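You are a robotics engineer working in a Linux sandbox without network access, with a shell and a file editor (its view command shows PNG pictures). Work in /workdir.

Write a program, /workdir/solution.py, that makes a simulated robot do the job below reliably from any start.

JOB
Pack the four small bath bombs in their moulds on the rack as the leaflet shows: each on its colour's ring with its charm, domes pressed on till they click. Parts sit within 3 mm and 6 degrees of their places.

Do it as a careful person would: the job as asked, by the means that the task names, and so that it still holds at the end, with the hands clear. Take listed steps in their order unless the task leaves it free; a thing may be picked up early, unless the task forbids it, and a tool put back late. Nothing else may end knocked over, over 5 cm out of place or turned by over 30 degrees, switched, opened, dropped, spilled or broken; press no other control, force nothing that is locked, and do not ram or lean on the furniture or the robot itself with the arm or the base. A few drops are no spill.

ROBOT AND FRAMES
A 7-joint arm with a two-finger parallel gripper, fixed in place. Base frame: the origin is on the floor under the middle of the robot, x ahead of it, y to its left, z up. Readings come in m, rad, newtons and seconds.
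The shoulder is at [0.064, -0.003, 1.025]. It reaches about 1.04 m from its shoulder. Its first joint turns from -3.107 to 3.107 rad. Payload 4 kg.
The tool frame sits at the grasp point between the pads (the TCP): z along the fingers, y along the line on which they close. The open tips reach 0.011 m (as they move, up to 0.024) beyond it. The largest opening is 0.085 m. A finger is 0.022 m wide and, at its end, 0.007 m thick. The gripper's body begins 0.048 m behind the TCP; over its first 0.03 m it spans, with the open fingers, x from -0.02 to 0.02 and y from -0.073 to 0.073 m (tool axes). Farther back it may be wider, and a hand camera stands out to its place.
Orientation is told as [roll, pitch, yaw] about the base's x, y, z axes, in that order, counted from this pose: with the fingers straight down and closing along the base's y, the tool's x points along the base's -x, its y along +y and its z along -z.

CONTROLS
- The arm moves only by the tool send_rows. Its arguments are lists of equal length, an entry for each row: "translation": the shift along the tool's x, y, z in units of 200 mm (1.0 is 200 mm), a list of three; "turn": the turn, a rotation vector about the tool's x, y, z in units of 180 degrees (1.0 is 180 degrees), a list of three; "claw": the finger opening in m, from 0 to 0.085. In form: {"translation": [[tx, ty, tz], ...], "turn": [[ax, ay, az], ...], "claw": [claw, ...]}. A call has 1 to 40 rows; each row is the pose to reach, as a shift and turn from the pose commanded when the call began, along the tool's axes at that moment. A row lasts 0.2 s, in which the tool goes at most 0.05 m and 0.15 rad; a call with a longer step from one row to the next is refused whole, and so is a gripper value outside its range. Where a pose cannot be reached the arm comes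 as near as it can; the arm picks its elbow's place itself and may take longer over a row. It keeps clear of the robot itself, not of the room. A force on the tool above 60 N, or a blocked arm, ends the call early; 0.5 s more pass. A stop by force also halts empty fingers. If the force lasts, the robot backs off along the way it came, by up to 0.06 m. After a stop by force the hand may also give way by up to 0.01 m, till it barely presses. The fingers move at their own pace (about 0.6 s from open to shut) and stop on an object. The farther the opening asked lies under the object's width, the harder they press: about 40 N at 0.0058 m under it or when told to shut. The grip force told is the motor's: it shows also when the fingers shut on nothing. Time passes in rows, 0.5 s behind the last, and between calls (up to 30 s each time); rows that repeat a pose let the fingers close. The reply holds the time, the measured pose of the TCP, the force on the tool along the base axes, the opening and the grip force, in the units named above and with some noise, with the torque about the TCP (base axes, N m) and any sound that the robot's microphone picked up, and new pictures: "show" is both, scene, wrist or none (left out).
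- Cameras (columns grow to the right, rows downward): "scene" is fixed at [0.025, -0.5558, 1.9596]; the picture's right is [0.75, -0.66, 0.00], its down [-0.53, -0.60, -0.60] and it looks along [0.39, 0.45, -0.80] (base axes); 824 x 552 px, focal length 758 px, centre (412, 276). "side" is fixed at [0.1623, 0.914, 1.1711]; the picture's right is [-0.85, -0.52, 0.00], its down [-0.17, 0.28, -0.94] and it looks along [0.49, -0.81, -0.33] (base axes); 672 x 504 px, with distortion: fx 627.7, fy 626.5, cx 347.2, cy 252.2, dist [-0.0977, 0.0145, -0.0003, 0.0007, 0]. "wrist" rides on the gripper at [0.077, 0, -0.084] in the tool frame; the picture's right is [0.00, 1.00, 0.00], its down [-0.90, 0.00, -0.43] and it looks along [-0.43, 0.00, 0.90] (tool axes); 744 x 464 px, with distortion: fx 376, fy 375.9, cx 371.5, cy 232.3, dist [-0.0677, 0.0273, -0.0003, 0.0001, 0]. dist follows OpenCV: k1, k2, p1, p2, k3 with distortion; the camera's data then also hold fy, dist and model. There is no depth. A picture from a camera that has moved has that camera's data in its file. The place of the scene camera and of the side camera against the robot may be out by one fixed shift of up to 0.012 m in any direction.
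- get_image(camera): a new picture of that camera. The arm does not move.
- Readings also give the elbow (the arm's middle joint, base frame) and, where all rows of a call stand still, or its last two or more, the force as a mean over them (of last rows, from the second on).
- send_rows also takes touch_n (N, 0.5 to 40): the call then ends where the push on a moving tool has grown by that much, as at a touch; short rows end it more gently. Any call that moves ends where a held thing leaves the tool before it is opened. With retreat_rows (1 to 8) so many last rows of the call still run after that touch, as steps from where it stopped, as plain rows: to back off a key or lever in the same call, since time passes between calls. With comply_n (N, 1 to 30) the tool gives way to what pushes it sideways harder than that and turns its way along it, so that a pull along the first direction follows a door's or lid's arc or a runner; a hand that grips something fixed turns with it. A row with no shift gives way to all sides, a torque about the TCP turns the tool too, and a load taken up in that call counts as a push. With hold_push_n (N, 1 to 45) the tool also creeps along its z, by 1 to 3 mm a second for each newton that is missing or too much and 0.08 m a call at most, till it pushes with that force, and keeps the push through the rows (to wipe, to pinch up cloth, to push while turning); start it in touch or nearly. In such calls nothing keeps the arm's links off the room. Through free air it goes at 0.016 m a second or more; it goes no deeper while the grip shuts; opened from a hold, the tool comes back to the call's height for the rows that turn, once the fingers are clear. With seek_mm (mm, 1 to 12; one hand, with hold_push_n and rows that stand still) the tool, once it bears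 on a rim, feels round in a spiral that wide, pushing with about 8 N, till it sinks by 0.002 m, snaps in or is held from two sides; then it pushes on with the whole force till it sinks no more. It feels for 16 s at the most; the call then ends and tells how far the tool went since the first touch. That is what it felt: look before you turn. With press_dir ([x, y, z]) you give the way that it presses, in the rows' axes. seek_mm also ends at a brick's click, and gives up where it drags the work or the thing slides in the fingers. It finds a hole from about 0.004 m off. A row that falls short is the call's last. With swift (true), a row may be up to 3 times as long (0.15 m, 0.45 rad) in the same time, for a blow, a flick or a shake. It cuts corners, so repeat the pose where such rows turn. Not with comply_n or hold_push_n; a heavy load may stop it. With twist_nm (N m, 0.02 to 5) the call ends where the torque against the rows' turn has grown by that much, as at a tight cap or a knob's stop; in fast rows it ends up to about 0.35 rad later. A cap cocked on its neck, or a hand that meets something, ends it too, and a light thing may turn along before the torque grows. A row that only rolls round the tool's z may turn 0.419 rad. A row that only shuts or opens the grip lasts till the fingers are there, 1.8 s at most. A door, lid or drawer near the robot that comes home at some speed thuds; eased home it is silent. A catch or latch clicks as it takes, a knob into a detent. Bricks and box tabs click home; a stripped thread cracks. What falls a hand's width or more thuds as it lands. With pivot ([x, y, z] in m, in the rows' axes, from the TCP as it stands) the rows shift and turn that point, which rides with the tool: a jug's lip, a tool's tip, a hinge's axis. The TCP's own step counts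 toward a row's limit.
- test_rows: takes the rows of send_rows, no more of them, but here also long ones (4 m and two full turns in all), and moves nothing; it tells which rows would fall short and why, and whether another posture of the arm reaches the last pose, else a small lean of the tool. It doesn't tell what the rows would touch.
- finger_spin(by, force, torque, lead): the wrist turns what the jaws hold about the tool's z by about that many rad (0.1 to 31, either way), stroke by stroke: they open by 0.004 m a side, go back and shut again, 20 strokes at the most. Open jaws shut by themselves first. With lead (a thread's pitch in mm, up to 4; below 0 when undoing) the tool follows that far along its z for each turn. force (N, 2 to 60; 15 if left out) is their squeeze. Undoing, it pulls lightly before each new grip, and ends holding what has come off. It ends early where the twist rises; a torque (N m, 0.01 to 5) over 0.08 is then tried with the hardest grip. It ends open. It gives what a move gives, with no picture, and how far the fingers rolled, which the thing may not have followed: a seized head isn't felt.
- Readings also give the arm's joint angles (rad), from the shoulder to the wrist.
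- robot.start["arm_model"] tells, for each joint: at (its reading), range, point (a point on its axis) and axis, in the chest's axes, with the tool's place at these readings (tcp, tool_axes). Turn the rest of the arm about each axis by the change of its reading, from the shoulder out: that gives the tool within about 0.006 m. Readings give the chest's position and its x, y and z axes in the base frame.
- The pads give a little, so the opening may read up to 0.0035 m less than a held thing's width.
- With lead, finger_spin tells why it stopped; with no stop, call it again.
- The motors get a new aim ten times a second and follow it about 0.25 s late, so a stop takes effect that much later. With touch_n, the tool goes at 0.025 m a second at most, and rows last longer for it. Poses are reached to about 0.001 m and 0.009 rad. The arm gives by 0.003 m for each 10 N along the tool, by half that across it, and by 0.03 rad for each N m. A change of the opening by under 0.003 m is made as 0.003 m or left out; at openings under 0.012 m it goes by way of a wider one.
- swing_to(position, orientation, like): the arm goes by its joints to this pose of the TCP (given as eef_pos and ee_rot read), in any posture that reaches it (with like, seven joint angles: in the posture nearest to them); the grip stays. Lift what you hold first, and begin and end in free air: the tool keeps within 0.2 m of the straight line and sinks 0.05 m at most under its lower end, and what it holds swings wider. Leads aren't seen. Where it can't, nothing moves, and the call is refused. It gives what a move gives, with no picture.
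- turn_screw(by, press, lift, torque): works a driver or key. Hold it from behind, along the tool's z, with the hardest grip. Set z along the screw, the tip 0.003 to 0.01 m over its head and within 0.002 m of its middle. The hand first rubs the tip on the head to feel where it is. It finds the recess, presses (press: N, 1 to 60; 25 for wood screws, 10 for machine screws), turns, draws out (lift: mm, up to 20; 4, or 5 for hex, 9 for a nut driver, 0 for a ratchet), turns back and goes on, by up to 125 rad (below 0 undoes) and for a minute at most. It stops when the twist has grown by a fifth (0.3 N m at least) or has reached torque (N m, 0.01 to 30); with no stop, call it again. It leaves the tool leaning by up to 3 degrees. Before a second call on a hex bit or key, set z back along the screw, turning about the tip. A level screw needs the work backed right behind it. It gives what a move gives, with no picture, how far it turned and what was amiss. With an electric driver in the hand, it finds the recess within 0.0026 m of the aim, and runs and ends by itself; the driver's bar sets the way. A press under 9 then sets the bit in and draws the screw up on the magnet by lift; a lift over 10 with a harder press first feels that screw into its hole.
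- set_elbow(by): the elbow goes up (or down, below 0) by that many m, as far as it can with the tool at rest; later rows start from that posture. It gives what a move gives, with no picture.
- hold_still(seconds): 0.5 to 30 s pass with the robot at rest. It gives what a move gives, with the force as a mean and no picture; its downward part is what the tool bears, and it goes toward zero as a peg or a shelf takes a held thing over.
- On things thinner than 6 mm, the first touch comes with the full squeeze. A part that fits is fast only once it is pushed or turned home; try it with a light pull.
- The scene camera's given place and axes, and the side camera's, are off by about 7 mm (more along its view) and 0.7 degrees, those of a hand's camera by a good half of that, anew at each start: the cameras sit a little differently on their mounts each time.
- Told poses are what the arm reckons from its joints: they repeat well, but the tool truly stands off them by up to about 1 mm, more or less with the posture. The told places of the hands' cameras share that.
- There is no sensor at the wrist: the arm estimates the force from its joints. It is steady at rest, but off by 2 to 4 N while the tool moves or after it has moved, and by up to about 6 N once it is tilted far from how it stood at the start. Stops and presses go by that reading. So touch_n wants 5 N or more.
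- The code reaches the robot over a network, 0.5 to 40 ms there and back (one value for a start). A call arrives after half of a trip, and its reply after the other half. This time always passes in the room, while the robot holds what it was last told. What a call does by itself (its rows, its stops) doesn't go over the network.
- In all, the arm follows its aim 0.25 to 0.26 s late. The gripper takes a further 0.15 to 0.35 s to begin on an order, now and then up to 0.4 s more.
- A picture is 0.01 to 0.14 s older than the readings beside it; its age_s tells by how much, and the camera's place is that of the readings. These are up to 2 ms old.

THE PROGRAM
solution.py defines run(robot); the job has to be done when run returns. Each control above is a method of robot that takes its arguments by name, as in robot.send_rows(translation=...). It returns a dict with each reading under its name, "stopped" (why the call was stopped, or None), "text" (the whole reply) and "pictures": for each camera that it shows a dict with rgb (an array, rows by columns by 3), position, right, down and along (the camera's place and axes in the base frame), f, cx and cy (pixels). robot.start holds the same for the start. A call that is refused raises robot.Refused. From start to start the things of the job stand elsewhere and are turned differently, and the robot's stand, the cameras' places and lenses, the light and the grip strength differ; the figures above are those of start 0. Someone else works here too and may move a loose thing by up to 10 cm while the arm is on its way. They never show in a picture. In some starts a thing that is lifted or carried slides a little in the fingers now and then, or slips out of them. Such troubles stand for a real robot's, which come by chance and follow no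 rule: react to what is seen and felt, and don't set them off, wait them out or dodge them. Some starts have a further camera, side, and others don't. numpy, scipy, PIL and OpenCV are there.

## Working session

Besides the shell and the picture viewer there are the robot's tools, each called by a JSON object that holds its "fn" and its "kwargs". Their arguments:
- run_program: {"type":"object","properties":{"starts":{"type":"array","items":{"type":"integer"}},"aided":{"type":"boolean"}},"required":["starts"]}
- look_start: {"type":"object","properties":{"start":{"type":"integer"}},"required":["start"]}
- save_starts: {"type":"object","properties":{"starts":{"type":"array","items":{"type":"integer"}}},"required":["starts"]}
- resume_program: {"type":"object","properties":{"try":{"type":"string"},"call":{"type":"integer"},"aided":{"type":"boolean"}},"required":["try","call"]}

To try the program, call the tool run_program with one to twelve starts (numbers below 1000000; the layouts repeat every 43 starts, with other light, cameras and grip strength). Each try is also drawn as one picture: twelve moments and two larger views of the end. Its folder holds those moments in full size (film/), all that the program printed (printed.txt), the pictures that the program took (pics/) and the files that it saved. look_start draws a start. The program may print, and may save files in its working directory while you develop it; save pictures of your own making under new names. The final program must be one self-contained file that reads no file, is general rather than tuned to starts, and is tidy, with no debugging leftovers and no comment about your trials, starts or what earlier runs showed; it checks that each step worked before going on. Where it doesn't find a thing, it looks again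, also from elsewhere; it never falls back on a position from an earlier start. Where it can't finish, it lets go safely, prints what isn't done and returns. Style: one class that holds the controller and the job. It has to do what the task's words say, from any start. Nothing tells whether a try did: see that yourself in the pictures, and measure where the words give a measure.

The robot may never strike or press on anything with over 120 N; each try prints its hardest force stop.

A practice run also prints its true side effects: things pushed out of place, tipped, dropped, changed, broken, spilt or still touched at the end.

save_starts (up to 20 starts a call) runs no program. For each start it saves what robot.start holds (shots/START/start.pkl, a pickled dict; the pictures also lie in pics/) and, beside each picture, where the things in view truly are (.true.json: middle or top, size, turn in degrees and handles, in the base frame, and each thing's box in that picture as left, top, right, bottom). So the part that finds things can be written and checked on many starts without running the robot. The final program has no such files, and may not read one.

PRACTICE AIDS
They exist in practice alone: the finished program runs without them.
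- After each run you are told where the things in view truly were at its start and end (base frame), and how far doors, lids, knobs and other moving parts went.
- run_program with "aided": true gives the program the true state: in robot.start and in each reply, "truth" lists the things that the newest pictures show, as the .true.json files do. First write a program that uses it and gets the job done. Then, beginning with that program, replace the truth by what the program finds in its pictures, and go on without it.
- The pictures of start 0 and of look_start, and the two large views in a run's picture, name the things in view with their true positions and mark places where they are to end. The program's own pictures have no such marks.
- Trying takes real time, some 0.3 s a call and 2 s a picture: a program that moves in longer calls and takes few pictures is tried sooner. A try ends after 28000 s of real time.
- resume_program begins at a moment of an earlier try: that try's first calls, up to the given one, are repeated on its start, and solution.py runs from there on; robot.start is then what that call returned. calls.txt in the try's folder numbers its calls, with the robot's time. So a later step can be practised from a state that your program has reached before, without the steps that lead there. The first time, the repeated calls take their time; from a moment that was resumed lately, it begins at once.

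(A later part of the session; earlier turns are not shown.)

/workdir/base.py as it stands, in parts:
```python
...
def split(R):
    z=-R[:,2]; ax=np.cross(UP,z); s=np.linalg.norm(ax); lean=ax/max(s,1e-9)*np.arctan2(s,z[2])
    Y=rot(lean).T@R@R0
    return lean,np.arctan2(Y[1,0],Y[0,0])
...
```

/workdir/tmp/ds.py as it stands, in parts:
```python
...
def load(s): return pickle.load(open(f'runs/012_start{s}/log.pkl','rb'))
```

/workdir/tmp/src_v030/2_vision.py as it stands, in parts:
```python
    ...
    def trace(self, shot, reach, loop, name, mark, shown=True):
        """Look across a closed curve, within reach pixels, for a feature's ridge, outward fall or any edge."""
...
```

```bash
cd /workdir && sed -n 760,1082p solution.py
```

```text
            moved = leaned(ball, x)
            hole = placed(moved, circle(HOLE_RADIUS, BALL_RADIUS, 32))
            in_sight = axis is not None and unit(shot.eye.p - hole[0]) @ ball.R[:, 2] > 0.35
            outline = self.ball_outline(shot, moved)
            return [(outline, "contrast", "edge", outline[:, 2] > floor), (hole, "dark", "fall", in_sight)]

        def patch(x, shot):
            return [(self.ball_outline(shot, pose(guess.p + x, guess.R)), name, "fall")]

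        x, _ = self.fit_curves(shots, patch, spread[:3], (12, 6, 4))
        centre = guess.p + x
        floor = centre[2] - 2 * MM if self.on_rack(centre) else -1.0
        axis = self.spot_hole(shots, centre)
        away = -unit(sum(unit(shot.eye.p - centre) for shot in shots))
        ball = pose(guess.p, guess.R @ rot(lean_to((away if axis is None else axis) @ guess.R)))
        x, support = self.fit_curves(shots, curves, list(spread[:3]) + [0.1] * 3, (4, 3, 2), np.append(x, [0, 0, 0]))
        ball = leaned(ball, x)
        fill = np.array([self.vote(shot, name, ball.p[None], 0.75 * (self.ball_outline(shot, ball) - ball.p))
                         for shot in shots])
        if support < 0.45 or fill.prod(1).sum() < 0.6 * fill[:, 1].sum():
            return None
        return Record(**vars(ball), support=support, sure=axis is not None or len(shots) > 2)

    @staticmethod
    def directions(count):
        """Unit vectors spread evenly over the sphere."""
        z = 1 - 2 * np.arange(count) / (count - 1)
        angle = np.arange(count) * np.pi * (3 - np.sqrt(5))
        return np.c_[np.sqrt(1 - z * z) * np.cos(angle), np.sqrt(1 - z * z) * np.sin(angle), z]

    @staticmethod
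    def charm_outline(name):
        t = np.linspace(0, 2 * np.pi, 72, endpoint=False)
        if name == "heart":
            y = 13 * np.cos(t) - 5 * np.cos(2 * t) - 2 * np.cos(3 * t) - np.cos(4 * t)
            return np.c_[12.4 * np.sin(t) ** 3, 0.775 * y + 1] * MM
        if name == "flower":
            off = wrap(t, np.pi / 3)
            radius = 8.5 * np.cos(off) + np.sqrt(4.3 ** 2 - (8.5 * np.sin(off)) ** 2)
            return np.c_[np.cos(t), np.sin(t)] * radius[:, None] * MM
        if name == "star":
            return circle(1.0, count=10)[:, 1::-1] * np.tile([13.2, 7.7], 5)[:, None] * MM
        side = np.array([(9.8, 4.3), (5, 7.6), (-0.8, 7.6), (-5.2, 5), (-8.3, 2.5), (-13, 7)])
        return np.vstack([(12.3, 0), side, (-11.7, 0), side[::-1] * [1, -1]]) * MM

    def charm_model(self, name):
        """A charm is a plate on a peg: the plate's two edges, a map of the distance to it, and its outer points."""
        if name not in self.models:
            plate = np.zeros((501, 501), np.uint8)
            cv2.fillPoly(plate, [(self.charm_outline(name) * 1e4 + 250).round().astype(np.int32)], 255)
            plate = (cv2.GaussianBlur(plate, (0, 0), 5) > 120).astype(np.uint8)
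            inside, outside = (cv2.distanceTransform(m, cv2.DIST_L2, cv2.DIST_MASK_PRECISE) for m in (plate, 1 - plate))
            outline = (cv2.findContours(plate, cv2.RETR_EXTERNAL, cv2.CHAIN_APPROX_NONE)[0][0][::10, 0] - 250) * 1e-4
            edges = [np.c_[outline, np.full(len(outline), z)] for z in (0.3 * MM, PLATE - 0.3 * MM)]
            hull = cv2.convexHull(outline.astype(np.float32), returnPoints=False).ravel()
            self.models[name] = Record(edges=edges, gaps=(outside - inside).astype(float) * 1e-4, corners=np.vstack(
                [edges[0][hull], edges[1][hull], circle(PEG_RADIUS - 0.5 * MM, -PEG_LENGTH, 12)]))
        return self.models[name]

    def charm_gaps(self, name, charm, points):
        """Signed distances of points from a charm's plate and from its peg."""
        local = (points - charm.p) @ charm.R
        cells = np.moveaxis(local[..., 1::-1], -1, 0) * 1e4 + 250
        side = map_coordinates(self.charm_model(name).gaps, cells, order=1, mode="nearest")
        plate = corner_gap(side + 0.5 * MM, abs(local[..., 2] - PLATE / 2) - PLATE / 2 + 0.5 * MM) - 0.5 * MM
        side = np.hypot(local[..., 0], local[..., 1]) - PEG_RADIUS
        return np.stack([plate, corner_gap(side + MM, abs(local[..., 2]) - PEG_LENGTH + MM) - MM])

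    def silhouette(self, shot, name, near):
        """Rays through the outline of the charm-coloured patch at a place, and which of them are its own edge."""
        centre = self.project(shot, near)
        size = 13 * MM * shot.focal[0] / np.linalg.norm(shot.eye.p - near)
        likeness = self.feature(shot, name)
        core = (cv2.circle(np.zeros_like(likeness), centre.astype(int), int(size), 1, -1) * likeness) > 0.25
        if name == "heart" and core.any():
            # The red table is only a few degrees of hue away, and the light shifts both.
            hsv = self.feature(shot, "hsv")
            limit = np.median(wrap(hsv[core, 0], 360)) + 3.5
            likeness = self.likeness(hsv, limit - 9, *COLOURS[name][1:])
        mask = (cv2.GaussianBlur(likeness, (0, 0), 1) * shot.free > 0.5).astype(np.uint8)
        mask = cv2.morphologyEx(mask, cv2.MORPH_OPEN, cv2.getStructuringElement(cv2.MORPH_ELLIPSE, (3, 3)))
        patches = [c for c in cv2.findContours(mask, cv2.RETR_EXTERNAL, cv2.CHAIN_APPROX_NONE)[0]
                   if 0.4 < cv2.contourArea(c) / size ** 2 < 7 and cv2.pointPolygonTest(c, centre, True) > -size
                   and cv2.arcLength(c, True) < 1.4 * cv2.arcLength(cv2.convexHull(c), True)]
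        if not patches:
            return None
        pixels = max(patches, key=cv2.contourArea)[:, 0].astype(float)
        pixels = (np.roll(pixels, 1, 0) + pixels + np.roll(pixels, -1, 0))[::len(pixels) // 70 + 1] / 3
        own = sample(cv2.erode(shot.free, np.ones((5, 5))), pixels) > 0.99
        return Record(shot=shot, pixels=pixels, own=own, rays=self.rays(shot, pixels[own]))

    def charm_guesses(self, name, views, near):
        """The poses whose outer points best fill the planes that touch the silhouettes."""
        normals, offsets = [0.1 * UP], [0.1 * near[2]]
        for view in views:
            for out in circle(1.0, count=14)[:, :2]:
                k = (view.pixels @ out).argmax()
                if view.own[k]:
                    a, b = self.rays(view.shot, view.pixels[k] + np.array([[out[1], -out[0]], [-out[1], out[0]]]))
                    normals.append(unit(np.cross(b, a)))
                    offsets.append(normals[-1] @ view.shot.eye.p)
        normals = np.array(normals)
        spins = rot(np.arange(0, 360 / SYMMETRY[name], 12)[:, None] * DEG * UP)
        turns = (rot(lean_to(self.directions(200)))[:, None] @ spins).reshape(-1, 3, 3)
        corners = self.charm_model(name).corners.T.astype(np.float32)
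        wanted = offsets - ((normals @ turns).astype(np.float32) @ corners).max(2)
        places = wanted @ np.linalg.pinv(normals).T
        misfit = abs(places @ normals.T - wanted).sum(1)
        guesses = []
        for _ in range(12):
            k = misfit.argmin()
            guesses.append(pose(places[k], turns[k]))
            misfit[(turns * turns[k]).sum((1, 2)) > 1 + 2 * np.cos(30 * DEG)] = np.inf
        return guesses

    def match_charm(self, name, views, guess, spread):
        """Move a charm till the silhouettes' rays graze it; a peg that points down may be hidden in a hole."""
        def misses(x):
            return self.charm_gaps(name, nudged(guess, x), nearest)[piece, every] - x[6]

        rays = np.vstack([view.rays for view in views])
        eyes = np.vstack([np.broadcast_to(view.shot.eye.p, view.rays.shape) for view in views])
        every, x, spread = np.arange(len(rays)), np.zeros(7), np.append(spread, 0.1 * MM)
        for noise in np.array([1.5, 1.5, 1, 0.7, 0.5, 0.4, 0.4, 0.4]) * MM:
            charm = nudged(guess, x)
            depths = ((charm.p - eyes) * rays).sum(1)[:, None] + np.arange(-16, 16.1, 0.8) * MM
            points = eyes[:, None] + depths[..., None] * rays[:, None]
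            gaps = self.charm_gaps(name, charm, points)
            plate, peg = gaps.min(2)
            piece = ((peg < plate) & ((abs(peg) < abs(plate)) | (tilt(charm.R) > 30 * DEG))).astype(int)
            nearest = points[every, gaps[piece, every].argmin(1)]
            x = solve(lambda y: misses(y) / noise, x, spread, 1)
        off = abs(misses(x)) / (0.4 * MM)
        return Record(**vars(nudged(guess, x)), misfit=np.log1p(off ** 2).mean(), support=(off < 2).mean())

    def sharpen_charm(self, name, views, charm, spread):
        """Fit the plate's edges that face the camera to the edges in the pictures."""
        def in_sight(shot, edge):
            points = placed(charm, edge)
            way = points[:, None] + unit(shot.eye.p - points)[:, None] * np.arange(2, 20, 1.5)[:, None] * MM
            return self.charm_gaps(name, charm, way).min((0, 2)) > -0.1 * MM

        edges = {id(view.shot.raw): [(edge, in_sight(view.shot, edge)) for edge in self.charm_model(name).edges]
                 for view in views}
        x, _ = self.fit_curves(
            [view.shot for view in views],
            lambda x, shot: [(placed(nudged(charm, x), edge), "contrast", "edge", shown)
                             for edge, shown in edges[id(shot.raw)]], spread, (2.5, 2, 1.5, 1.5))
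        return Record(**{**vars(charm), **vars(nudged(charm, x))})

    def best_match(self, name, views, guess, spread, search):
        """The charm's pose that fits these silhouettes best, with its lead over any pose that lies otherwise."""
        starts = [guess] + (self.charm_guesses(name, views, guess.p) if search else [])
        fits = [self.match_charm(name, views, start, spread) for start in starts]
        if search:
            best = min(fits, key=lambda fit: fit.misfit)
            over = rot([np.pi, 0, 0] if name == "fish" else [0, np.pi, 0])
            fits.append(self.match_charm(name, views, pose(placed(best, PLATE * UP), best.R @ over), spread))
            for fit in fits:
                sunk = self.table - placed(fit, self.charm_model(name).corners)[:, 2].min()
                fit.misfit += max(sunk - 1.5 * MM, 0) / (10 * MM) + self.peg_doubt(name, fit, views)
        best = min(fits, key=lambda fit: fit.misfit)
        best.views = views
        best.lead = min((fit.misfit - best.misfit for fit in fits
                         if self.turn_between(name, fit.R, best.R) > 25 * DEG), default=1.0)
        return best

    def fit_charm(self, name, shots, guess, spread, search):
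        """Glare or a like colour behind it can spoil a silhouette, so a poor fit is tried without each in turn."""
        views = [self.silhouette(shot, name, guess.p) for shot in shots]
        views = [view for view in views if view and view.own.sum() > 20]
        if not views:
            return None
        spread = [0.01] * 3 + [0.5] * 3 if search else spread
        best = self.best_match(name, views, guess, spread, search)
        while best.misfit > POOR_FIT and len(best.views) > 2:
            fewer = min((self.best_match(name, [view for view in best.views if view is not odd], guess, spread, search)
                         for odd in best.views), key=lambda fit: fit.misfit)
            if fewer.misfit > 0.7 * best.misfit:
                break
            best = fewer
        best.sure = (len(best.views) >= len(shots[:2]) and best.lead > 0.15 + 0.1 * (len(views) - len(best.views))
                     and best.misfit < POOR_FIT + 0.1 * len(shots[2:]))
        return self.sharpen_charm(name, best.views, best, spread) if best.support > 0.5 else None

    def peg_doubt(self, name, charm, views):
        """A peg that points up must have the charm's colour, and its edge has to show against the plate."""
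        if tilt(charm.R) < 110 * DEG:
            return 0.0
        end = placed(charm, circle(PEG_RADIUS - 0.3 * MM, -PEG_LENGTH, 24))
        core = placed(charm, circle(PEG_RADIUS - 1.5 * MM, -PEG_LENGTH, 12))
        colour = np.mean([sample(self.feature(v.shot, name), self.project(v.shot, core)).mean() for v in views])
        facing = max(views, key=lambda v: unit(charm.p - v.shot.eye.p) @ charm.R[:, 2]).shot
        edge = np.median(self.trace(facing, 1.5, end, "contrast", "edge").strength)
        return 0.5 * (1 - colour) + 0.4 * ramp(edge, 0.12, 0.05) - 0.1

    @staticmethod
    def turn_between(name, first, second, lean_weight=1.0):
        """The least turn that takes a part from one set of axes to the other, as far as one can tell them apart."""
        relative = first.T @ second
        if name not in SYMMETRY:
            return tilt(relative)
        return np.hypot(lean_weight * tilt(relative), wrap(heading(relative), 2 * np.pi / SYMMETRY[name]))

    # ------------------------------------------------------------------ planning views and grasps

    def look(self, target, distance, others=(), extent=(0.035, 0.035), without=None, slant=0.0, wrist=None):
        """Take a shot of a place, from another side than the other shots.

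        extent is the half size of what should be in view, without the part that may stand in the line of sight;
        slant and wrist ask for a slant of the view and for an angle of the last joint.
        """
        ways = np.vstack([UP] + [circle(np.sin(angle), np.cos(angle), 12) for angle in np.array([15, 30, 45]) * DEG])
        yaw, pitch, outward = combinations(np.arange(0, 360, 15), [25, 12, 0], [0, 12, 25]).T * DEG
        hinge = unit(np.cross(target - SHOULDER, UP))
        turns = rot(outward[:, None] * hinge) @ rot(yaw[:, None] * UP) @ rot(pitch[:, None] * [0, 1, 0]) @ FINGERS_DOWN
        way, turn = combinations(range(len(ways)), range(len(turns))).astype(int).T
        ways, turns = ways[way], turns[turn]
        eyes = target + distance * ways
        places = eyes - turns @ CAMERA_AT
        local = (target + circle(1.0, count=8) * [*extent, 0] - eyes[:, None]) @ turns @ CAMERA_AXES
        x, y = np.moveaxis(local[..., :2] / np.maximum(local[..., 2:], 1e-3), -1, 0)
        outside = np.max([abs(x) - 0.85, -0.55 - y, y - 0.2, 0 * x], 0)
        shade = np.linalg.norm((places - 0.11 * turns[:, :, 2] - target)[:, :2], axis=1)
        slack = self.slack(places, turns)
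        unwanted = (0.3 if wrist is None else 5) * self.wrist_travel(places, turns, wrist)
        cost = (30 * outside.mean(1) + (x * x + y * y).mean(1) + 1.5 * np.exp(-(shade / 0.08) ** 2)
                + ((np.arccos(ways[:, 2]) - slant) / (50 * DEG if others else 25 * DEG)) ** 2 + 2 * ramp(slack, 1, 0.4)
                + unwanted + 0.5 * tilt(turns @ FINGERS_DOWN) ** 2)
        for shot in others:
            cost += 5 * np.exp(-(np.linalg.norm(ways - unit(shot.eye.p - target), axis=1) / 0.55) ** 2)
        best = np.argsort(np.where(slack > 0.4, cost, cost + 100))[:500]
        obstacles = self.obstacles(without)
        sight = target + ways[best, None] * np.arange(0.035, 0.12, 0.015)[:, None]
        cost = (cost[best] + 100 * (slack[best] <= 0.4) + 3 * ramp(self.gap(sight, obstacles).min(1), 0.012, -0.005)
                + 200 * ramp(self.hand_gap(places[best], turns[best], OPEN, self.obstacles()), 0.015, -0.05)
                + 50 * ramp(self.hand_gap(places[best], turns[best], OPEN, self.keep_outs), 0.0, -0.05))
        k = best[cost.argmin()]
        self.travel(pose(places[k], turns[k]))
        return self.snap()

    def snap(self):
        """A shot from where the hand is, once it has come to rest."""
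        still = [[0.0, 0.0, 0.0]]
        self.command(self.robot.send_rows, translation=still, turn=still, claw=[float(self.claw)], show="wrist")
        return self.develop(self.picture or self.robot.get_image(camera="wrist")["pictures"]["wrist"])

    def contacts(self, name, closing):
        """For each closing direction across a part: the outermost contacts (along, across), two on each side."""
        kind = self.kind(name)
        if kind != "charm":
            return np.tile(RADIUS[kind] * np.array([(1, 0), (1, 0), (-1, 0), (-1, 0)]), (len(closing), 1, 1))
        outline = self.charm_model(name).edges[0]
        along, across = closing @ outline.T, np.cross(UP, closing) @ outline.T
        found = []
        for side in (1, -1):
            extreme = side * (side * along).max(1)
            touching = np.where(abs(along - extreme[:, None]) < 0.25 * MM, across, np.nan)
            found += [np.c_[extreme, np.nanmin(touching, 1)], np.c_[extreme, np.nanmax(touching, 1)]]
        return np.stack(found, 1)

    def grasps(self, part):
        """The ways to take a part where it lies: tool poses in the part's frame, with widths and costs."""
        charm = self.kind(part.name) == "charm"
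        low, high = GRIP_BAND[self.kind(part.name)]
        spin, pitch = combinations(np.arange(0, 360, 5 if charm else 10), np.arange(-180, 180, 7.5)).T * DEG
        closing = np.c_[np.cos(spin), np.sin(spin), 0 * spin]
        across = np.cross(UP, closing)
        approach = -np.cos(pitch)[:, None] * UP + np.sin(pitch)[:, None] * across
        turns = np.stack([np.cross(closing, approach), closing, approach], -1)
        contacts = self.contacts(part.name, closing)
        width = contacts[:, 0, 0] - contacts[:, 2, 0]
        skew = np.maximum(contacts[:, 0, 1] - contacts[:, 3, 1], contacts[:, 2, 1] - contacts[:, 1, 1]).clip(0) / width
        points = contacts[..., :1] * closing[:, None] + contacts[..., 1:] * across[:, None] + UP * (low + high) / 2
        usable = ((approach @ part.R[2] < -np.cos(MOST_SLANT)) & (abs(closing @ part.R[2]) < 0.45) & (skew < 0.25)
                  & (self.slack(part.p, part.R @ turns) > 0.2))
        depths = np.array([1.3, 0.8, 0.5, 0.15] + [1.9, -0.15] * charm) * (high - low) / 2
        shifts = np.array([-8, -4, 0, 4, 8] if charm else [0]) * MM
        k, depth, shift = combinations(np.flatnonzero(usable), depths, shifts).T
        k = k.astype(int)
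        turns, width, points = turns[k], width[k], points[k]
        tips = points.mean(1) + turns[:, :, 2] * depth[:, None] + turns[:, :, 0] * shift[:, None]
        band = np.linspace(low - high, high - low, 16)[:, None] / 2 * UP
        on_pad = (points[:, :, None] + band - tips[:, None, None]) @ turns[:, None]
        behind_tip = -on_pad[..., 2] * (abs(on_pad[..., 0]) < 10 * MM)
        cover = np.minimum((behind_tip > 0).mean(2) * (high - low), 2 * behind_tip.max(2)).min(1)
        cost = ((skew[k] / 0.12) ** 2 + (np.maximum(8 * MM - cover, 0) / (2.5 * MM)) ** 2 + (shift / (8 * MM)) ** 2
                + 0.5 * (tilt(turns @ FINGERS_DOWN) / (45 * DEG)) ** 2)
        keep = cover > 2.9 * MM
        places = tips - turns[:, :, 2] * self.tip(width)[:, None]
        found = Record(p=places[keep], R=turns[keep], width=width[keep], cost=cost[keep])
        if charm and abs(part.R[2, 2]) < 0.6:
            return Record(**{key: np.concatenate([vars(found)[key], more])
                             for key, more in vars(self.face_grasps()).items()})
        return found

    def face_grasps(self):
        """The ways to take a charm that lies on its edge by its face and the end of its peg."""
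        spin, side, depth, shift = combinations(np.arange(0, 360, 7.5) * DEG, [-1, 1], np.arange(-1.5, 5, 1.5) * MM,
                                                np.arange(-8, 9, 4) * MM).T
        approach, closing = np.c_[np.cos(spin), np.sin(spin), 0 * spin], side[:, None] * UP
        across, width = np.cross(closing, approach), PLATE + PEG_LENGTH
        return Record(p=approach * (depth - self.tip(width))[:, None] + across * shift[:, None],
                      R=np.stack([across, closing, approach], -1), width=width + 0 * spin,
                      cost=4 + (depth / (3 * MM) - 1.5) ** 2 + (shift / (6 * MM)) ** 2)

    def pose_cost(self, places, turns):
        """The cost of tool poses: their slant, how near the arm's limits they are, and whether the like was blocked."""
        slack, slant, blocked = self.slack(places, turns), tilt(turns @ FINGERS_DOWN), False
        for snag in self.snags:
            alike = (turns * snag.R).sum((-2, -1)) > 1 + 2 * np.cos(20 * DEG)
            blocked = blocked | alike & (np.linalg.norm(places - snag.p, axis=-1) < 25 * MM)
        cost = (slant / (25 * DEG)) ** 2 + 2 * ramp(slack, 1, 0.45) + 25 * blocked
        return np.where((slack > 0.45) & (slant < MOST_SLANT), cost, np.inf)

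    def room_cost(self, places, turns, width, spare, obstacles):
        """The cost of how near the hand comes to things, with the fingers on a part and open round it."""
        near = [thing for thing in obstacles if self.gap(places[::20], [thing]).min() < 0.13]
        gap = np.minimum(self.hand_gap(places, turns, width, near), self.hand_gap(places, turns, width + spare, near))
        return (np.where(gap > 0.3 * MM, 4 * ramp(gap, 3 * MM, 0) ** 2 + 0.5 * ramp(gap, 8 * MM, 0), np.inf)
                + 20 * ramp(self.hand_gap(places, turns, width + spare, self.keep_outs), 0, -0.03))

    def surface_points(self, name):
```

```bash
cd /workdir && python -m tmp.mk dbg && python -m tmp.smoke 029_start53 60 | tail -3; rm -f trace.txt log.pkl
```

```text
1823 lines

packed 1 calls 61 pics 24 time 140.6
```

{"fn": "run_program", "kwargs": {"starts": [233,220,234], "aided": true}}

```text
start 233: the program ran to its end; ended at 1078 s after 478 calls; force stops 0; side effects: none; picture: runs/032_start233/film.png
truly, at the start (base frame, m): mould rack middle [0.642, -0.053, 0.749], turned -91.0 degrees; mould cup middle [0.569, -0.21, 0.758], turned -90.0 degrees; small pink bath ball middle [0.611, 0.173, 0.767], turned -90.0 degrees; red heart charm middle [0.58, 0.328, 0.755], turned -82.0 degrees; mould cup middle [0.544, -0.293, 0.758], turned 44.0 degrees; small yellow bath ball middle [0.611, 0.321, 0.767], turned -90.0 degrees; purple flower charm middle [0.525, 0.189, 0.759], turned 3.0 degrees; mould cup middle [0.569, -0.384, 0.758], turned -90.0 degrees; small green bath ball middle [0.611, 0.099, 0.767], turned -90.0 degrees; orange star charm middle [0.551, 0.382, 0.752], turned 176.0 degrees; mould cup middle [0.569, -0.471, 0.758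], turned -90.0 degrees; small blue bath ball middle [0.611, 0.247, 0.767], turned -90.0 degrees; teal fish charm middle [0.545, 0.108, 0.756], turned -90.0 degrees; mould dome middle [0.655, -0.21, 0.769], turned -90.0 degrees; mould dome middle [0.655, -0.297, 0.769], turned -90.0 degrees; mould dome middle [0.655, -0.384, 0.769], turned -90.0 degrees
truly, at the end (base frame, m): mould rack middle [0.642, -0.053, 0.749], turned -91.0 degrees; mould cup middle [0.687, -0.011, 0.765], turned 178.0 degrees; small pink bath ball middle [0.687, -0.01, 0.782], turned 29.0 degrees; red heart charm middle [0.687, -0.011, 0.806], turned -92.0 degrees; mould cup middle [0.685, -0.097, 0.765], turned -45.0 degrees; small yellow bath ball middle [0.685, -0.097, 0.782], turned 29.0 degrees; purple flower charm middle [0.684, -0.097, 0.806], turned 88.0 degrees; mould cup middle [0.601, -0.009, 0.765], turned 176.0 degrees; small green bath ball middle [0.601, -0.008, 0.782], turned -31.0 degrees; orange star charm middle [0.601, -0.01, 0.806], turned -163.0 degrees; mould cup middle [0.599, -0.095, 0.765], turned 179.0 degrees; small blue bath ball middle [0.6, -0.096, 0.782], turned 105.0 degrees; teal fish charm middle [0.6, -0.097, 0.806], turned -90.0 degrees; mould dome middle [0.687, -0.011, 0.797], turned 150.0 degrees; mould dome middle [0.685, -0.097, 0.797], turned 163.0 degrees; mould dome middle [0.601, -0.009, 0.797], turned 163.0 degrees
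All four bath bombs are packed.
EVENTS
198   420 stock [585.5,209.8,738.8] tray [585.0,210.4,748.8]
206   440   plan cost 40.6 w 24.8 spare 7.0 lean 4->45 seated False lift 0 cpu 14.5
209   462   at grasp False None none heart [579.8,328.3,753.3] t94.0 y-84 | err [-0.2,0.3,-1.7] t90 y-82
210   464   ! pick failed heart
216   476   plan cost 40.5 w 16.0 spare 7.0 lean 1->1 seated False lift 0 cpu 13.8
235   534   at grasp False None none heart [603.3,110.8,753.9] t92.2 y18 | err [0.3,-0.2,-1.1] t90 y18
236   536   ! pick failed heart
244   553   plan cost 30.7 w 24.8 spare 14.0 lean 54->38 seated False lift 3.0 cpu 14.2
288   661   at grasp False None none flower [528.6,190.0,757.3] t11.4 y-58 | err [0.6,0.0,-1.7] t12 y2
289   663   ! pick failed flower
315   717   plan cost 24.5 w 24.1 spare 14.0 lean 8->8 seated False lift 0 cpu 16.4
373   848   misplacement heart 1.21 [-0.7,-1.1,2.6] 11.2
packed 16 calls 479 pics 151 time 1078.3

start 220: the program ran to its end; ended at 977 s after 448 calls; force stops 0; side effects: none; picture: runs/032_start220/film.png
truly, at the start (base frame, m): mould rack middle [0.605, 0.05, 0.749], turned -90.0 degrees; mould cup middle [0.519, -0.11, 0.758], turned -90.0 degrees; small pink bath ball middle [0.543, 0.276, 0.767], turned -92.0 degrees; red heart charm middle [0.516, 0.508, 0.748], turned 0.0 degrees; mould cup middle [0.519, -0.197, 0.758], turned -90.0 degrees; small yellow bath ball middle [0.548, 0.424, 0.767], turned -92.0 degrees; purple flower charm middle [0.477, 0.282, 0.756], turned -92.0 degrees; mould cup middle [0.519, -0.284, 0.758], turned -90.0 degrees; small green bath ball middle [0.54, 0.202, 0.767], turned -92.0 degrees; orange star charm middle [0.483, 0.418, 0.756], turned -92.0 degrees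; mould cup middle [0.519, -0.371, 0.758], turned -90.0 degrees; small blue bath ball middle [0.546, 0.35, 0.767], turned -92.0 degrees; teal fish charm middle [0.472, 0.182, 0.755], turned 111.0 degrees; mould dome middle [0.605, -0.11, 0.769], turned -90.0 degrees; mould dome middle [0.605, -0.197, 0.769], turned -90.0 degrees; mould dome middle [0.605, -0.284, 0.769], turned -90.0 degrees
truly, at the end (base frame, m): mould rack middle [0.605, 0.05, 0.749], turned -90.0 degrees; mould cup middle [0.649, 0.093, 0.765], turned -105.0 degrees; small pink bath ball middle [0.649, 0.094, 0.782], turned 103.0 degrees; red heart charm middle [0.649, 0.094, 0.806], turned -92.0 degrees; mould cup middle [0.649, 0.007, 0.765], turned -179.0 degrees; small yellow bath ball middle [0.648, 0.007, 0.782], turned 103.0 degrees; purple flower charm middle [0.648, 0.007, 0.806], turned 151.0 degrees; mould cup middle [0.563, 0.093, 0.765], turned -179.0 degrees; small green bath ball middle [0.563, 0.093, 0.782], turned 28.0 degrees; orange star charm middle [0.562, 0.094, 0.806], turned 53.0 degrees; mould cup middle [0.563, 0.007, 0.765], turned -180.0 degrees; small blue bath ball middle [0.562, 0.007, 0.782], turned -122.0 degrees; teal fish charm middle [0.563, 0.007, 0.806], turned -90.0 degrees; mould dome middle [0.649, 0.007, 0.797], turned -151.0 degrees; mould dome middle [0.649, 0.093, 0.797], turned 150.0 degrees; mould dome middle [0.563, 0.007, 0.797], turned 61.0 degrees
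All four bath bombs are packed.
EVENTS
201   442   plan cost 56.5 w 22.5 spare 14.0 lean 57->38 seated False lift 0 cpu 2.0
220   485   at grasp False [4.6,-2.9,0.0] misfit=1.54 support=0.60 lead=1.00 sure=0.00 n1 heart [525.7,213.5,7
221   486   ! pick failed heart
241   536   misplacement heart 5.15 [1.9,0.8,0.1] 31.0
299   654   misplacement star 3.97 [1.0,-0.1,0.8] 24.0
313   692   misplacement star 3.85 [-0.3,-0.1,-0.1] 23.1
packed 16 calls 449 pics 139 time 977.0

start 234: the program ran to its end; ended at 883 s after 415 calls; force stops 0; side effects: none; picture: runs/032_start234/film.png
truly, at the start (base frame, m): mould rack middle [0.668, -0.098, 0.749], turned -94.0 degrees; mould cup middle [0.551, -0.258, 0.758], turned -89.0 degrees; small pink bath ball middle [0.6, 0.136, 0.767], turned -90.0 degrees; red heart charm middle [0.534, 0.208, 0.756], turned -90.0 degrees; mould cup middle [0.553, -0.345, 0.758], turned -89.0 degrees; small yellow bath ball middle [0.601, 0.284, 0.767], turned -90.0 degrees; purple flower charm middle [0.534, 0.14, 0.756], turned -90.0 degrees; mould cup middle [0.536, -0.432, 0.758], turned 9.0 degrees; small green bath ball middle [0.6, 0.062, 0.767], turned -90.0 degrees; orange star charm middle [0.536, 0.276, 0.756], turned -90.0 degrees; mould cup middle [0.564, -0.539, 0.758], turned 114.0 degrees; small blue bath ball middle [0.601, 0.21, 0.767], turned -90.0 degrees; teal fish charm middle [0.57, 0.079, 0.752], turned 84.0 degrees; mould dome middle [0.637, -0.256, 0.769], turned -89.0 degrees; mould dome middle [0.639, -0.343, 0.769], turned -89.0 degrees; mould dome middle [0.641, -0.43, 0.769], turned -89.0 degrees
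truly, at the end (base frame, m): mould rack middle [0.668, -0.098, 0.749], turned -94.0 degrees; mould cup middle [0.715, -0.059, 0.765], turned -168.0 degrees; small pink bath ball middle [0.715, -0.058, 0.782], turned -50.0 degrees; red heart charm middle [0.715, -0.058, 0.806], turned -95.0 degrees; mould cup middle [0.709, -0.144, 0.765], turned 178.0 degrees; small yellow bath ball middle [0.709, -0.144, 0.782], turned 101.0 degrees; purple flower charm middle [0.709, -0.143, 0.806], turned 85.0 degrees; mould cup middle [0.63, -0.052, 0.765], turned -85.0 degrees; small green bath ball middle [0.63, -0.052, 0.782], turned -123.0 degrees; orange star charm middle [0.63, -0.051, 0.806], turned -22.0 degrees; mould cup middle [0.623, -0.138, 0.765], turned 22.0 degrees; small blue bath ball middle [0.623, -0.139, 0.782], turned -124.0 degrees; teal fish charm middle [0.623, -0.139, 0.806], turned -94.0 degrees; mould dome middle [0.715, -0.059, 0.797], turned 147.0 degrees; mould dome middle [0.709, -0.144, 0.797], turned -33.0 degrees; mould dome middle [0.63, -0.052, 0.797], turned -34.0 degrees
All four bath bombs are packed.
EVENTS
262   566   plan cost 31.7 w 25.5 spare 14.0 lean 14->14 seated False lift 0 cpu 13.9
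295   655   misplacement fish 23.34 [-0.6,-0.5,-1.0] 140.0
packed 16 calls 416 pics 127 time 883.2
```

```bash
cd /workdir && cat > tmp/fin.py <<'EOF'
import pickle,glob,sys,numpy as np
RINGS = dict(pink=(-1,1),yellow=(1,1),green=(-1,-1),blue=(1,-1))
CH=dict(heart='pink',flower='yellow',star='green',fish='blue'); SYM=dict(heart=360,flower=60,star=72,fish=360)
def R(a):
    a=np.radians(a); return np.array([[np.cos(a),-np.sin(a)],[np.sin(a),np.cos(a)]])
E={}
for pat in sys.argv[1:]:
  for d in sorted(glob.glob(f'runs/{pat}_*')):
    try: log=pickle.load(open(d+'/log.pkl','rb'))
    except Exception: continue
    T=[r['truth'] for _,_,r in log if r.get('truth')]
    if not T: continue
    T=T[-1]; rack=[t for t in T if 'rack' in t['name']]
    if not rack: continue
    rack=rack[0]; P={c:np.array(rack['centre'][:2])+R(rack['yaw'])@np.array(v)*.043 for c,v in RINGS.items()}
    for t in T:
        c=np.array(t['centre'][:2]); n=t['name']
        k=next((w for w in ('cup','ball','dome','heart','flower','star','fish') if w in n.split()),None)
        if not k: continue
        if k=='star': c=c-R(t['yaw'])@[0,.0012]
        e=min((c-p for p in P.values()),key=np.linalg.norm)*1e3
        if np.linalg.norm(e)>10: continue
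        a=(t['yaw']-rack['yaw']+SYM[k]/2)%SYM[k]-SYM[k]/2 if k in SYM else 0
        E.setdefault(k,[]).append((*e,a,t['tilt'],d[5:]))
for k,v in E.items():
    a=np.array([x[:4] for x in v]); n=np.linalg.norm(a[:,:2],axis=1); t=np.hypot(a[:,2],a[:,3])
    print(k,len(a),'mean',a.mean(0).round(2),'sd',a.std(0).round(2),'max xy %.1f'%n.max(),v[n.argmax()][4],'p95 %.1f'%np.percentile(n,95),'max turn %.1f'%t.max(),v[t.argmax()][4],'p90 %.1f'%np.percentile(t,90))
EOF
python -m tmp.fin 024 025 026 027 029 032; python - <<'EOF'
import pickle
log=pickle.load(open('/workdir/runs/032_start233/log.pkl','rb'))
print([r['truth'] for _,_,r in log if r.get('truth')][-1][:4])
EOF
grep -n -A28 "BRING charm blue" runs/032_start234/trace.txt | cut -c1-200; sed -n '/BRING charm green/,/REVIEW/p' runs/032_start220/trace.txt | cut -c1-200 | head -70
```

```text
cup 148 mean [ 0.78 -0.05  0.    0.  ] sd [0.44 0.46 0.   0.  ] max xy 1.9 027_start62 p95 1.4 max turn 0.0 024_start108 p90 0.0
ball 148 mean [0.72 0.01 0.   0.  ] sd [0.59 0.69 0.   0.  ] max xy 2.5 025_start120 p95 1.9 max turn 0.0 024_start108 p90 0.0
heart 37 mean [ 0.42  0.11 -0.03  0.  ] sd [0.71 0.71 1.48 0.  ] max xy 2.2 027_start119 p95 2.0 max turn 4.0 026_start99 p90 3.0
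flower 37 mean [0.92 0.12 0.   0.  ] sd [0.54 0.69 1.12 0.  ] max xy 2.2 026_start119 p95 2.0 max turn 4.0 025_start117 p90 1.0
star 37 mean [1.04 0.01 0.03 0.  ] sd [0.74 0.68 0.91 0.  ] max xy 2.5 026_start107 p95 2.2 max turn 2.0 025_start123 p90 1.4
fish 37 mean [ 0.96 -0.27 -0.11  0.  ] sd [0.66 0.73 1.39 0.  ] max xy 2.5 032_start233 p95 2.2 max turn 4.0 025_start117 p90 2.4
dome 111 mean [ 0.78 -0.06  0.    0.  ] sd [0.46 0.47 0.   0.  ] max xy 1.9 027_start62 p95 1.5 max turn 0.0 024_start108 p90 0.0
[{'name': 'mould rack', 'centre': [0.642, -0.053, 0.749], 'size': [0.172, 0.172, 0.018], 'yaw': -91.0, 'tilt': 0, 'foot_top_z': [0.74, 0.758]}, {'name': 'mould cup', 'centre': [0.687, -0.011, 0.765], 'size': [0.057, 0.057, 0.028], 'yaw': 178.0, 'tilt': 0, 'foot_top_z': [0.751, 0.779]}, {'name': 'small pink bath ball', 'centre': [0.687, -0.01, 0.782], 'size': [0.046, 0.046, 0.046], 'yaw': 29.0, 'tilt': 0, 'foot_top_z': [0.759, 0.805]}, {'name': 'red heart charm', 'centre': [0.687, -0.011, 0.806], 'size': [0.025, 0.022, 0.016], 'yaw': -92.0, 'tilt': 0, 'foot_top_z': [0.798, 0.814]}]
196:256   555 BRING charm blue
197-262   566   inspect True 3 fish [569.5,78.7,751.0] t87.5 y88 | err [-0.5,-0.3,-1.0] t90 y84 misfit=0.58 support=0.96 lead=0.45 sure=1.00 n3
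198-262   566   plan cost 31.7 w 25.5 spare 14.0 lean 14->14 seated False lift 0 cpu 13.9
199-264   586     guarded free [-0.2,0.2,0.4] [-0.1  0.4  1.2]
200-265   587   at grasp True [0.5,0.1,0.7] misfit=0.31 support=1.00 lead=1.00 sure=1.00 n1 fish [569.5,78.7,751.0] t87.5 y88 | err [-0.5,-0.3,-1.0] t90 y84
201-266   588     claw 20.0 27.3 28.4
202-268   593   in hand [0.1,-0.2,-0.7] 1.6 misfit=0.48 support=0.90 lead=1.00 sure=1.00 n1 fish [591.6,73.1,777.4] t88.7 y167 | err [-0.4,0.1,0.4] t90 y163
203-269   595     guarded free [-0.6,0.1,0.3] [-1.2  0.5  1.2]
204-270   596     guarded free [0.5,-0.6,-0.0] [-0.8  0.   0.8]
205-271   597     guarded free [0.1,0.5,-0.1] [ 0.4  0.7 -0.3]
206-272   599     guarded free [0.5,0.0,2.1] [-1.5  0.4  4.1]
207-272   599   set down True [0.6,-0.0,0.6]
208-273   600     claw 36.3 36.7 0.0
209-280   614   inspect True 3 fish [593.0,72.7,751.0] t88.8 y166 | err [-0.0,-0.3,-1.0] t90 y165 misfit=0.69 support=0.92 lead=0.42 sure=1.00 n3
210-280   614   plan cost 22.7 w 25.2 spare 14.0 lean 51->37 seated True lift 1.5 cpu 1.0
211-283   629     guarded free [-0.8,-0.6,-0.4] [-0.1  0.6  1. ]
212-284   630   at grasp True [-0.7,-0.7,0.6] misfit=1.08 support=0.71 lead=1.00 sure=0.00 n1 fish [593.0,72.7,751.0] t88.8 y166 | err [-0.0,-0.3,-1.0] t90 y165
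213-285   632     claw 19.7 27.3 34.9
214-287   638   in hand [0.3,-0.0,2.4] 4.4 misfit=0.58 support=0.89 lead=1.00 sure=1.00 n1 fish [623.3,-138.2,829.5] t2.4 y127 | err [2.3,1.8,-1.5] t2 y124
215-288   639     guarded free [0.3,0.1,-0.1] [0.  1.3 0.3]
216-289   641     guarded free [-0.2,0.7,0.8] [-0.3  0.  -0.1]
217-289   641   set down True [-0.1,0.7,0.8]
218-290   643     claw 36.3 35.9 0.0
219-295   655   inspect True 2 fish [622.0,-139.4,804.7] t0.6 y126 | err [-0.0,-0.4,-1.3] t0 y126 misfit=0.43 support=0.99 lead=1.00 sure=1.00 n2
220-295   655   misplacement fish 23.34 [-0.6,-0.5,-1.0] 140.0
221-295   655   plan cost 1.3 w 24.8 spare 14.0 lean 1->0 seated True lift 0.0 cpu 2.6
222-297   663     guarded free [0.2,-0.3,-0.6] [-2.2  0.4 -0.1]
223-298   663   at grasp True [-0.8,-0.3,1.0] misfit=0.28 support=1.00 lead=1.00 sure=1.00 n1 fish [622.0,-139.4,804.7] t0.6 y126 | err [-0.0,-0.4,-1.3] t0 y126
224-299   666     claw 19.3 26.5 34.7
277   609 BRING charm green
283   622   inspect True 3 star [481.2,416.9,755.0] t1.0 y52 | err [-1.8,-1.1,-1.0] t0 y-92 misfit=0.51 support=0.90 lead=0.49 sure=1.00 n3
283   622   plan cost 2.3 w 23.9 spare 14.0 lean 1->0 seated True lift 0.0 cpu 1.9
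285   632     guarded free [-0.5,-0.5,-0.2] [2.2 2.  0.2]
286   632   at grasp True [0.5,1.1,1.3] misfit=0.51 support=0.96 lead=1.00 sure=1.00 n1 star [481.2,416.9,755.0] t1.0 y52 | err [-1.8,-1.1,-1.0] t0 y-92
287   634     claw 18.4 25.3 34.8
289   639   in hand [0.5,0.4,0.1] 4.4 misfit=0.43 support=0.96 lead=1.00 sure=1.00 n1 star [562.9,93.7,831.5] t0.8 y58 | err [-2.1,-0.3,-1.5] t1 y-86
290   640     guarded free [0.2,-0.6,-0.1] [0.7 0.4 0.4]
291   641     guarded free [-0.0,1.0,0.2] [ 0.1 -0.1  0.8]
292   642     guarded free [-0.0,-0.5,0.3] [0.4 0.3 0.4]
293   644     guarded free [0.2,-0.2,1.3] [0.  0.9 4.4]
293   644   set down True [0.1,-0.2,-0.2]
294   646     claw 34.3 33.9 0.1
299   654   inspect True 2 star [562.4,92.3,806.0] t3.9 y78 | err [-1.6,-0.7,0.0] t0 y-66 misfit=0.85 support=0.79 lead=1.00 sure=1.00 n2
299   654   misplacement star 3.97 [1.0,-0.1,0.8] 24.0
299   654   plan cost 1.0 w 24.1 spare 14.0 lean 4->0 seated True lift 0.0 cpu 5.6
301   667     guarded free [-0.3,0.3,-0.3] [ 0.2 -0.4  0.2]
302   668   at grasp True [-1.3,0.7,-0.2] misfit=0.43 support=0.96 lead=1.00 sure=1.00 n1 star [562.4,92.3,806.0] t3.9 y78 | err [-1.6,-0.7,0.0] t0 y-66
303   670     claw 18.6 25.3 34.9
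305   678   in hand [0.0,0.0,0.0] 0.0 none star [561.8,92.3,831.7] t0.1 y-162 | err [0.8,-0.7,-0.3] t1 y31
306   680     guarded free [0.1,-0.0,-0.4] [1.6 0.4 0.7]
307   682     guarded free [0.5,0.4,1.7] [-1.8 -1.2  5.4]
307   682   set down True [0.5,0.4,0.2]
308   683     claw 34.3 34.9 0.1
313   692   inspect True 2 star [560.8,92.1,805.1] t1.1 y175 | err [-0.2,-0.9,-0.9] t0 y30 misfit=0.77 support=0.88 lead=1.00 sure=1.00 n2
313   692   misplacement star 3.85 [-0.3,-0.1,-0.1] 23.1
313   692   plan cost 1.1 w 24.1 spare 14.0 lean 1->0 seated True lift 0.0 cpu 5.5
315   703     guarded free [0.3,0.7,0.3] [ 0.4 -1.5  0.6]
316   704   at grasp True [-0.6,-1.0,0.9] misfit=0.36 support=0.95 lead=1.00 sure=1.00 n1 star [560.8,92.1,805.1] t1.1 y175 | err [-0.2,-0.9,-0.9] t0 y30
317   706     claw 18.6 25.6 34.9
319   709   in hand [0.3,-0.1,-0.5] 1.3 misfit=0.53 support=0.94 lead=1.00 sure=1.00 n1 star [561.1,92.4,831.5] t0.9 y-161 | err [0.1,-1.6,-0.5] t1 y54
320   710     guarded free [-0.1,-0.3,-0.5] [-0.7 -0.6  2.2]
321   712     guarded free [0.1,-0.6,1.3] [-0.2 -1.7  4.1]
321   712   set down True [0.1,-0.6,-0.2]
322   714     claw 34.6 34.9 0.0
327   722   inspect True 2 star [561.8,92.2,805.4] t1.5 y-163 | err [-0.2,-1.8,-0.6] t0 y54 misfit=0.38 support=0.96 lead=1.00 sure=1.00 n2
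327   722   misplacement star 0.28 [0.6,0.5,0.2] 1.6
327   722 BRING charm blue
333   734   inspect True 3 fish [470.6,180.9,753.7] t8.2 y111 | err [-1.4,-1.1,-1.3] t10 y111 misfit=0.46 support=0.96 lead=0.57 sure=1.00 n3
333   734   plan cost 2.5 w 25.3 spare 14.0 lean 8->0 seated True lift 0.0 cpu 1.0
335   741     guarded free [-0.1,-0.4,-0.5] [ 0.3 -1.  -0.3]
336   742   at grasp True [-0.8,0.4,0.6] misfit=0.29 support=1.00 lead=1.00 sure=1.00 n1 fish [470.6,180.9,753.7] t8.2 y111 | err [-1.4,-1.1,-1.3] t10 y111
337   744     claw 19.8 27.2 34.6
339   751   in hand [0.8,0.2,0.2] 1.0 misfit=0.31 support=1.00 lead=1.00 sure=1.00 n1 fish [562.5,6.4,831.2] t0.7 y-90 | err [-0.5,-0.6,-0.8] t2 y-89
340   752     guarded free [0.3,0.6,0.0] [ 0.3 -1.4 -1.5]
341   753     guarded free [-0.4,-0.1,0.3] [ 0.  -1.5 -1. ]
342   755     guarded free [0.9,-0.1,1.1] [ 0.  -1.5  2.9]
342   755   set down True [1.0,-0.1,-0.4]
343   757     claw 36.2 35.8 0.0
348   765   inspect True 2 fish [562.0,6.2,804.1] t1.5 y-89 | err [-1.0,-0.8,-1.9] t0 y-89 misfit=0.37 support=0.99 lead=1.00 sure=1.00 n2
348   765   misplacement fish 0.39 [0.7,-0.4,-1.1] 1.7
348   765 REVIEW charm
```

```bash
cd /workdir && python - <<'EOF'
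import re,glob,numpy as np,pickle
M={};I={};S={};RK=[]
for d in sorted(sum((glob.glob(f'runs/{p}_*') for p in '025 026 027 029 032'.split()),[])):
    try: L=open(d+'/trace.txt').read().splitlines()
    except: continue
    log=pickle.load(open(d+'/log.pkl','rb'))
    cur=None
    for l in L:
        m=re.search(r'BRING (\w+)',l)
        if m: cur=m[1]
        if 'REVIEW' in l: cur='rev'+l.split()[-1]
        m=re.search(r'misplacement .*? ([\d.]+) (\[.*?\]) ([\d.]+)',l)
        if m and float(m[1])<1: M.setdefault(cur,[]).append(eval(m[2]))
        m=re.search(r'inspect True.*\[(.*?),.*err (\[.*?\])',l)
        if m and np.linalg.norm(eval(m[2]))<5: I.setdefault(cur,[]).append(eval(m[2]))
        m=re.search(r'set down True (\[.*?\])',l)
        if m: S.setdefault(cur,[]).append(eval(m[1]))
        m=re.search(r'^\s*(\d+)\s+\d+ rack (\[.*?\])',l)
        if m:
            T=[r['truth'] for _,_,r in log[:int(m[1])+1] if r.get('truth')]
            if T:
                t=[t for t in T[-1] if 'rack' in t['name']]
                if t: RK.append(np.array(eval(m[2]))-np.array(t[0]['centre'])*1e3-[0,0,9])
for n,D in (('measured misplacement',M),('inspect err',I),('set down',S)):
    print(n)
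    for k,v in D.items(): v=np.array(v); print('  ',k,len(v),v.mean(0).round(2),v.std(0).round(2))
RK=np.array(RK); RK=RK[np.linalg.norm(RK,axis=1)<5]; print('rack err',len(RK),RK.mean(0).round(2),RK.std(0).round(2))
EOF
```

```text
measured misplacement
   cup 132 [ 0.44 -0.13  0.37] [0.5  0.44 0.44]
   revcup 133 [ 0.34 -0.12  0.32] [0.64 0.54 0.61]
   ball 134 [0.37 0.   0.17] [0.64 0.57 0.39]
   revball 136 [0.1  0.09 0.33] [0.63 0.68 0.68]
   charm 132 [ 0.43 -0.02  0.01] [0.55 0.57 0.48]
   revcharm 136 [ 0.25  0.01 -0.02] [0.68 0.71 0.58]
inspect err
   cup 266 [ 0.43 -0.05 -0.21] [0.92 1.06 0.51]
   ball 278 [ 0.44 -0.06 -0.31] [1.05 0.85 0.58]
   charm 325 [ 0.3  -0.03 -0.68] [1.09 0.91 0.67]
   dome 100 [ 0.29 -0.05 -0.53] [0.79 0.82 0.43]
   revball 7 [ 1.59 -0.64 -0.01] [0.96 0.8  0.59]
   revcharm 13 [ 1.08 -0.83 -0.58] [0.75 1.32 0.54]
   revcup 1 [ 0.3  1.1 -1. ] [0. 0. 0.]
set down
   cup 132 [ 0.27 -0.02  0.41] [0.32 0.31 0.57]
   ball 140 [ 0.19 -0.03  0.55] [0.36 0.34 0.69]
   charm 174 [ 0.3  -0.01  0.28] [0.4  0.38 1.06]
   dome 132 [ 0.2  -0.02 -0.24] [0.34 0.31 1.33]
rack err 33 [ 0.11  0.01 -0.56] [0.85 0.7  0.32]
```

```bash
cd /workdir && python - <<'EOF'
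import re,glob,numpy as np,pickle
SYM=dict(heart=360,flower=60,star=72,fish=360)
D=[];Y={}
for d in sorted(sum((glob.glob(f'runs/{p}_*') for p in '024 025 026 027 029 032'.split()),[])):
    try: L=open(d+'/trace.txt').read().splitlines()
    except: continue
    log=pickle.load(open(d+'/log.pkl','rb'))
    k=[int(l.split()[0]) for l in L if 'BRING dome' in l]
    if not k: continue
    def last(n,upto):
        for _,_,r in log[:upto][::-1]:
            for t in r.get('truth') or []:
                if n in t['name']: return t
    for n in SYM:
        a,b,ra,rb=last(n,k[0]+1),last(n,None),last('rack',k[0]+1),last('rack',None)
        D.append(((b['yaw']-a['yaw']-rb['yaw']+ra['yaw']+180)%360-180, round(np.linalg.norm(np.subtract(b['centre'],a['centre'])-np.subtract(rb['centre'],ra['centre']))*1e3,1),d[5:],n))
    for i,l in enumerate(L[:-1]):
        m=re.search(r'inspect True (\d) (\w+) .*? t([\d.]+) y(-?\d+) \| err .*? t(\d+) y(-?\d+)',l)
        if m and 'misplacement' in L[i+1] and m[5]=='0':
            s=SYM[m[2]]; Y.setdefault(m[2],[]).append(((int(m[4])-int(m[6])+s/2)%s-s/2,float(m[3])))
print([x for x in D if abs(x[0])>0 or x[1]>1.1], len(D))
for n,v in Y.items(): v=np.array(v); print(n,len(v),'yaw err',v[:,0].mean().round(2),v[:,0].std().round(2),abs(v[:,0]).max(),'tilt',v[:,1].mean().round(1),np.percentile(v[:,1],[90,100]))
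EOF
```

```text
[(-1.0, np.float64(1.0), '025_start117', 'heart'), (-2.0, np.float64(1.0), '025_start117', 'flower'), (0.0, np.float64(1.4), '025_start117', 'star'), (-1.0, np.float64(2.0), '025_start120', 'heart'), (0.0, np.float64(2.2), '025_start120', 'star'), (1.0, np.float64(1.4), '025_start121', 'heart'), (1.0, np.float64(1.4), '025_start121', 'flower'), (0.0, np.float64(2.0), '025_start122', 'heart'), (1.0, np.float64(0.0), '025_start122', 'flower'), (-1.0, np.float64(1.0), '025_start123', 'heart'), (1.0, np.float64(1.4), '025_start123', 'flower'), (-1.0, np.float64(1.4), '025_start123', 'star'), (-1.0, np.float64(0.0), '025_start125', 'flower'), (-1.0, np.float64(1.0), '025_start125', 'star'), (-1.0, np.float64(2.0), '025_start125', 'fish'), (0.0, np.float64(1.4), '025_start126', 'heart'), (1.0, np.float64(1.0), '025_start126', 'star'), (1.0, np.float64(1.0), '025_start127', 'flower'), (-1.0, np.float64(1.0), '025_start127', 'star'), (0.0, np.float64(1.4), '026_start101', 'flower'), (1.0, np.float64(1.0), '026_start107', 'flower'), (1.0, np.float64(2.2), '026_start107', 'star'), (0.0, np.float64(2.0), '026_start107', 'fish'), (1.0, np.float64(1.0), '026_start109', 'heart'), (-1.0, np.float64(1.0), '026_start109', 'flower'), (-1.0, np.float64(1.0), '026_start109', 'star'), (1.0, np.float64(2.0), '026_start112', 'heart'), (1.0, np.float64(1.0), '026_start112', 'flower'), (-1.0, np.float64(1.4), '026_start112', 'star'), (0.0, np.float64(1.4), '026_start112', 'fish'), (-1.0, np.float64(1.4), '026_start119', 'fish'), (0.0, np.float64(1.4), '026_start88', 'flower'), (1.0, np.float64(1.0), '026_start88', 'star'), (1.0, np.float64(1.0), '026_start91', 'star'), (1.0, np.float64(1.4), '026_start99', 'heart'), (0.0, np.float64(2.2), '026_start99', 'flower'), (1.0, np.float64(1.0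), '027_start101', 'heart'), (1.0, np.float64(0.0), '027_start101', 'flower'), (0.0, np.float64(1.4), '027_start101', 'star'), (-1.0, np.float64(0.0), '027_start112', 'heart'), (-1.0, np.float64(1.0), '027_start112', 'fish'), (0.0, np.float64(1.4), '027_start119', 'heart'), (0.0, np.float64(1.4), '027_start119', 'flower'), (0.0, np.float64(2.2), '027_start119', 'fish'), (1.0, np.float64(1.4), '027_start61', 'heart'), (0.0, np.float64(2.0), '027_start61', 'flower'), (-1.0, np.float64(1.0), '027_start64', 'heart'), (0.0, np.float64(1.4), '029_start48', 'flower'), (1.0, np.float64(1.0), '029_start48', 'star'), (0.0, np.float64(1.4), '029_start53', 'fish'), (-1.0, np.float64(1.4), '029_start56', 'star'), (-1.0, np.float64(1.0), '029_start56', 'fish'), (0.0, np.float64(1.4), '029_start69', 'flower'), (1.0, np.float64(1.0), '029_start69', 'star'), (0.0, np.float64(2.2), '029_start69', 'fish'), (1.0, np.float64(1.0), '029_start83', 'fish'), (0.0, np.float64(1.4), '032_start220', 'heart'), (-1.0, np.float64(0.0), '032_start220', 'star'), (-1.0, np.float64(0.0), '032_start220', 'fish'), (0.0, np.float64(2.0), '032_start233', 'heart'), (1.0, np.float64(1.0), '032_start233', 'star'), (0.0, np.float64(2.8), '032_start233', 'fish'), (-1.0, np.float64(1.0), '032_start234', 'heart'), (-1.0, np.float64(1.0), '032_start234', 'flower'), (1.0, np.float64(1.0), '032_start234', 'fish')] 132
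flower 37 yaw err 0.05 0.32 1.0 tilt 1.6 [2.5 3.9]
heart 43 yaw err -0.09 0.71 2.0 tilt 1.8 [3.1 4.6]
fish 43 yaw err 0.19 0.69 2.0 tilt 1.3 [2.16 3.6 ]
star 36 yaw err 0.0 0.58 1.0 tilt 2.3 [3.5 4.3]
```

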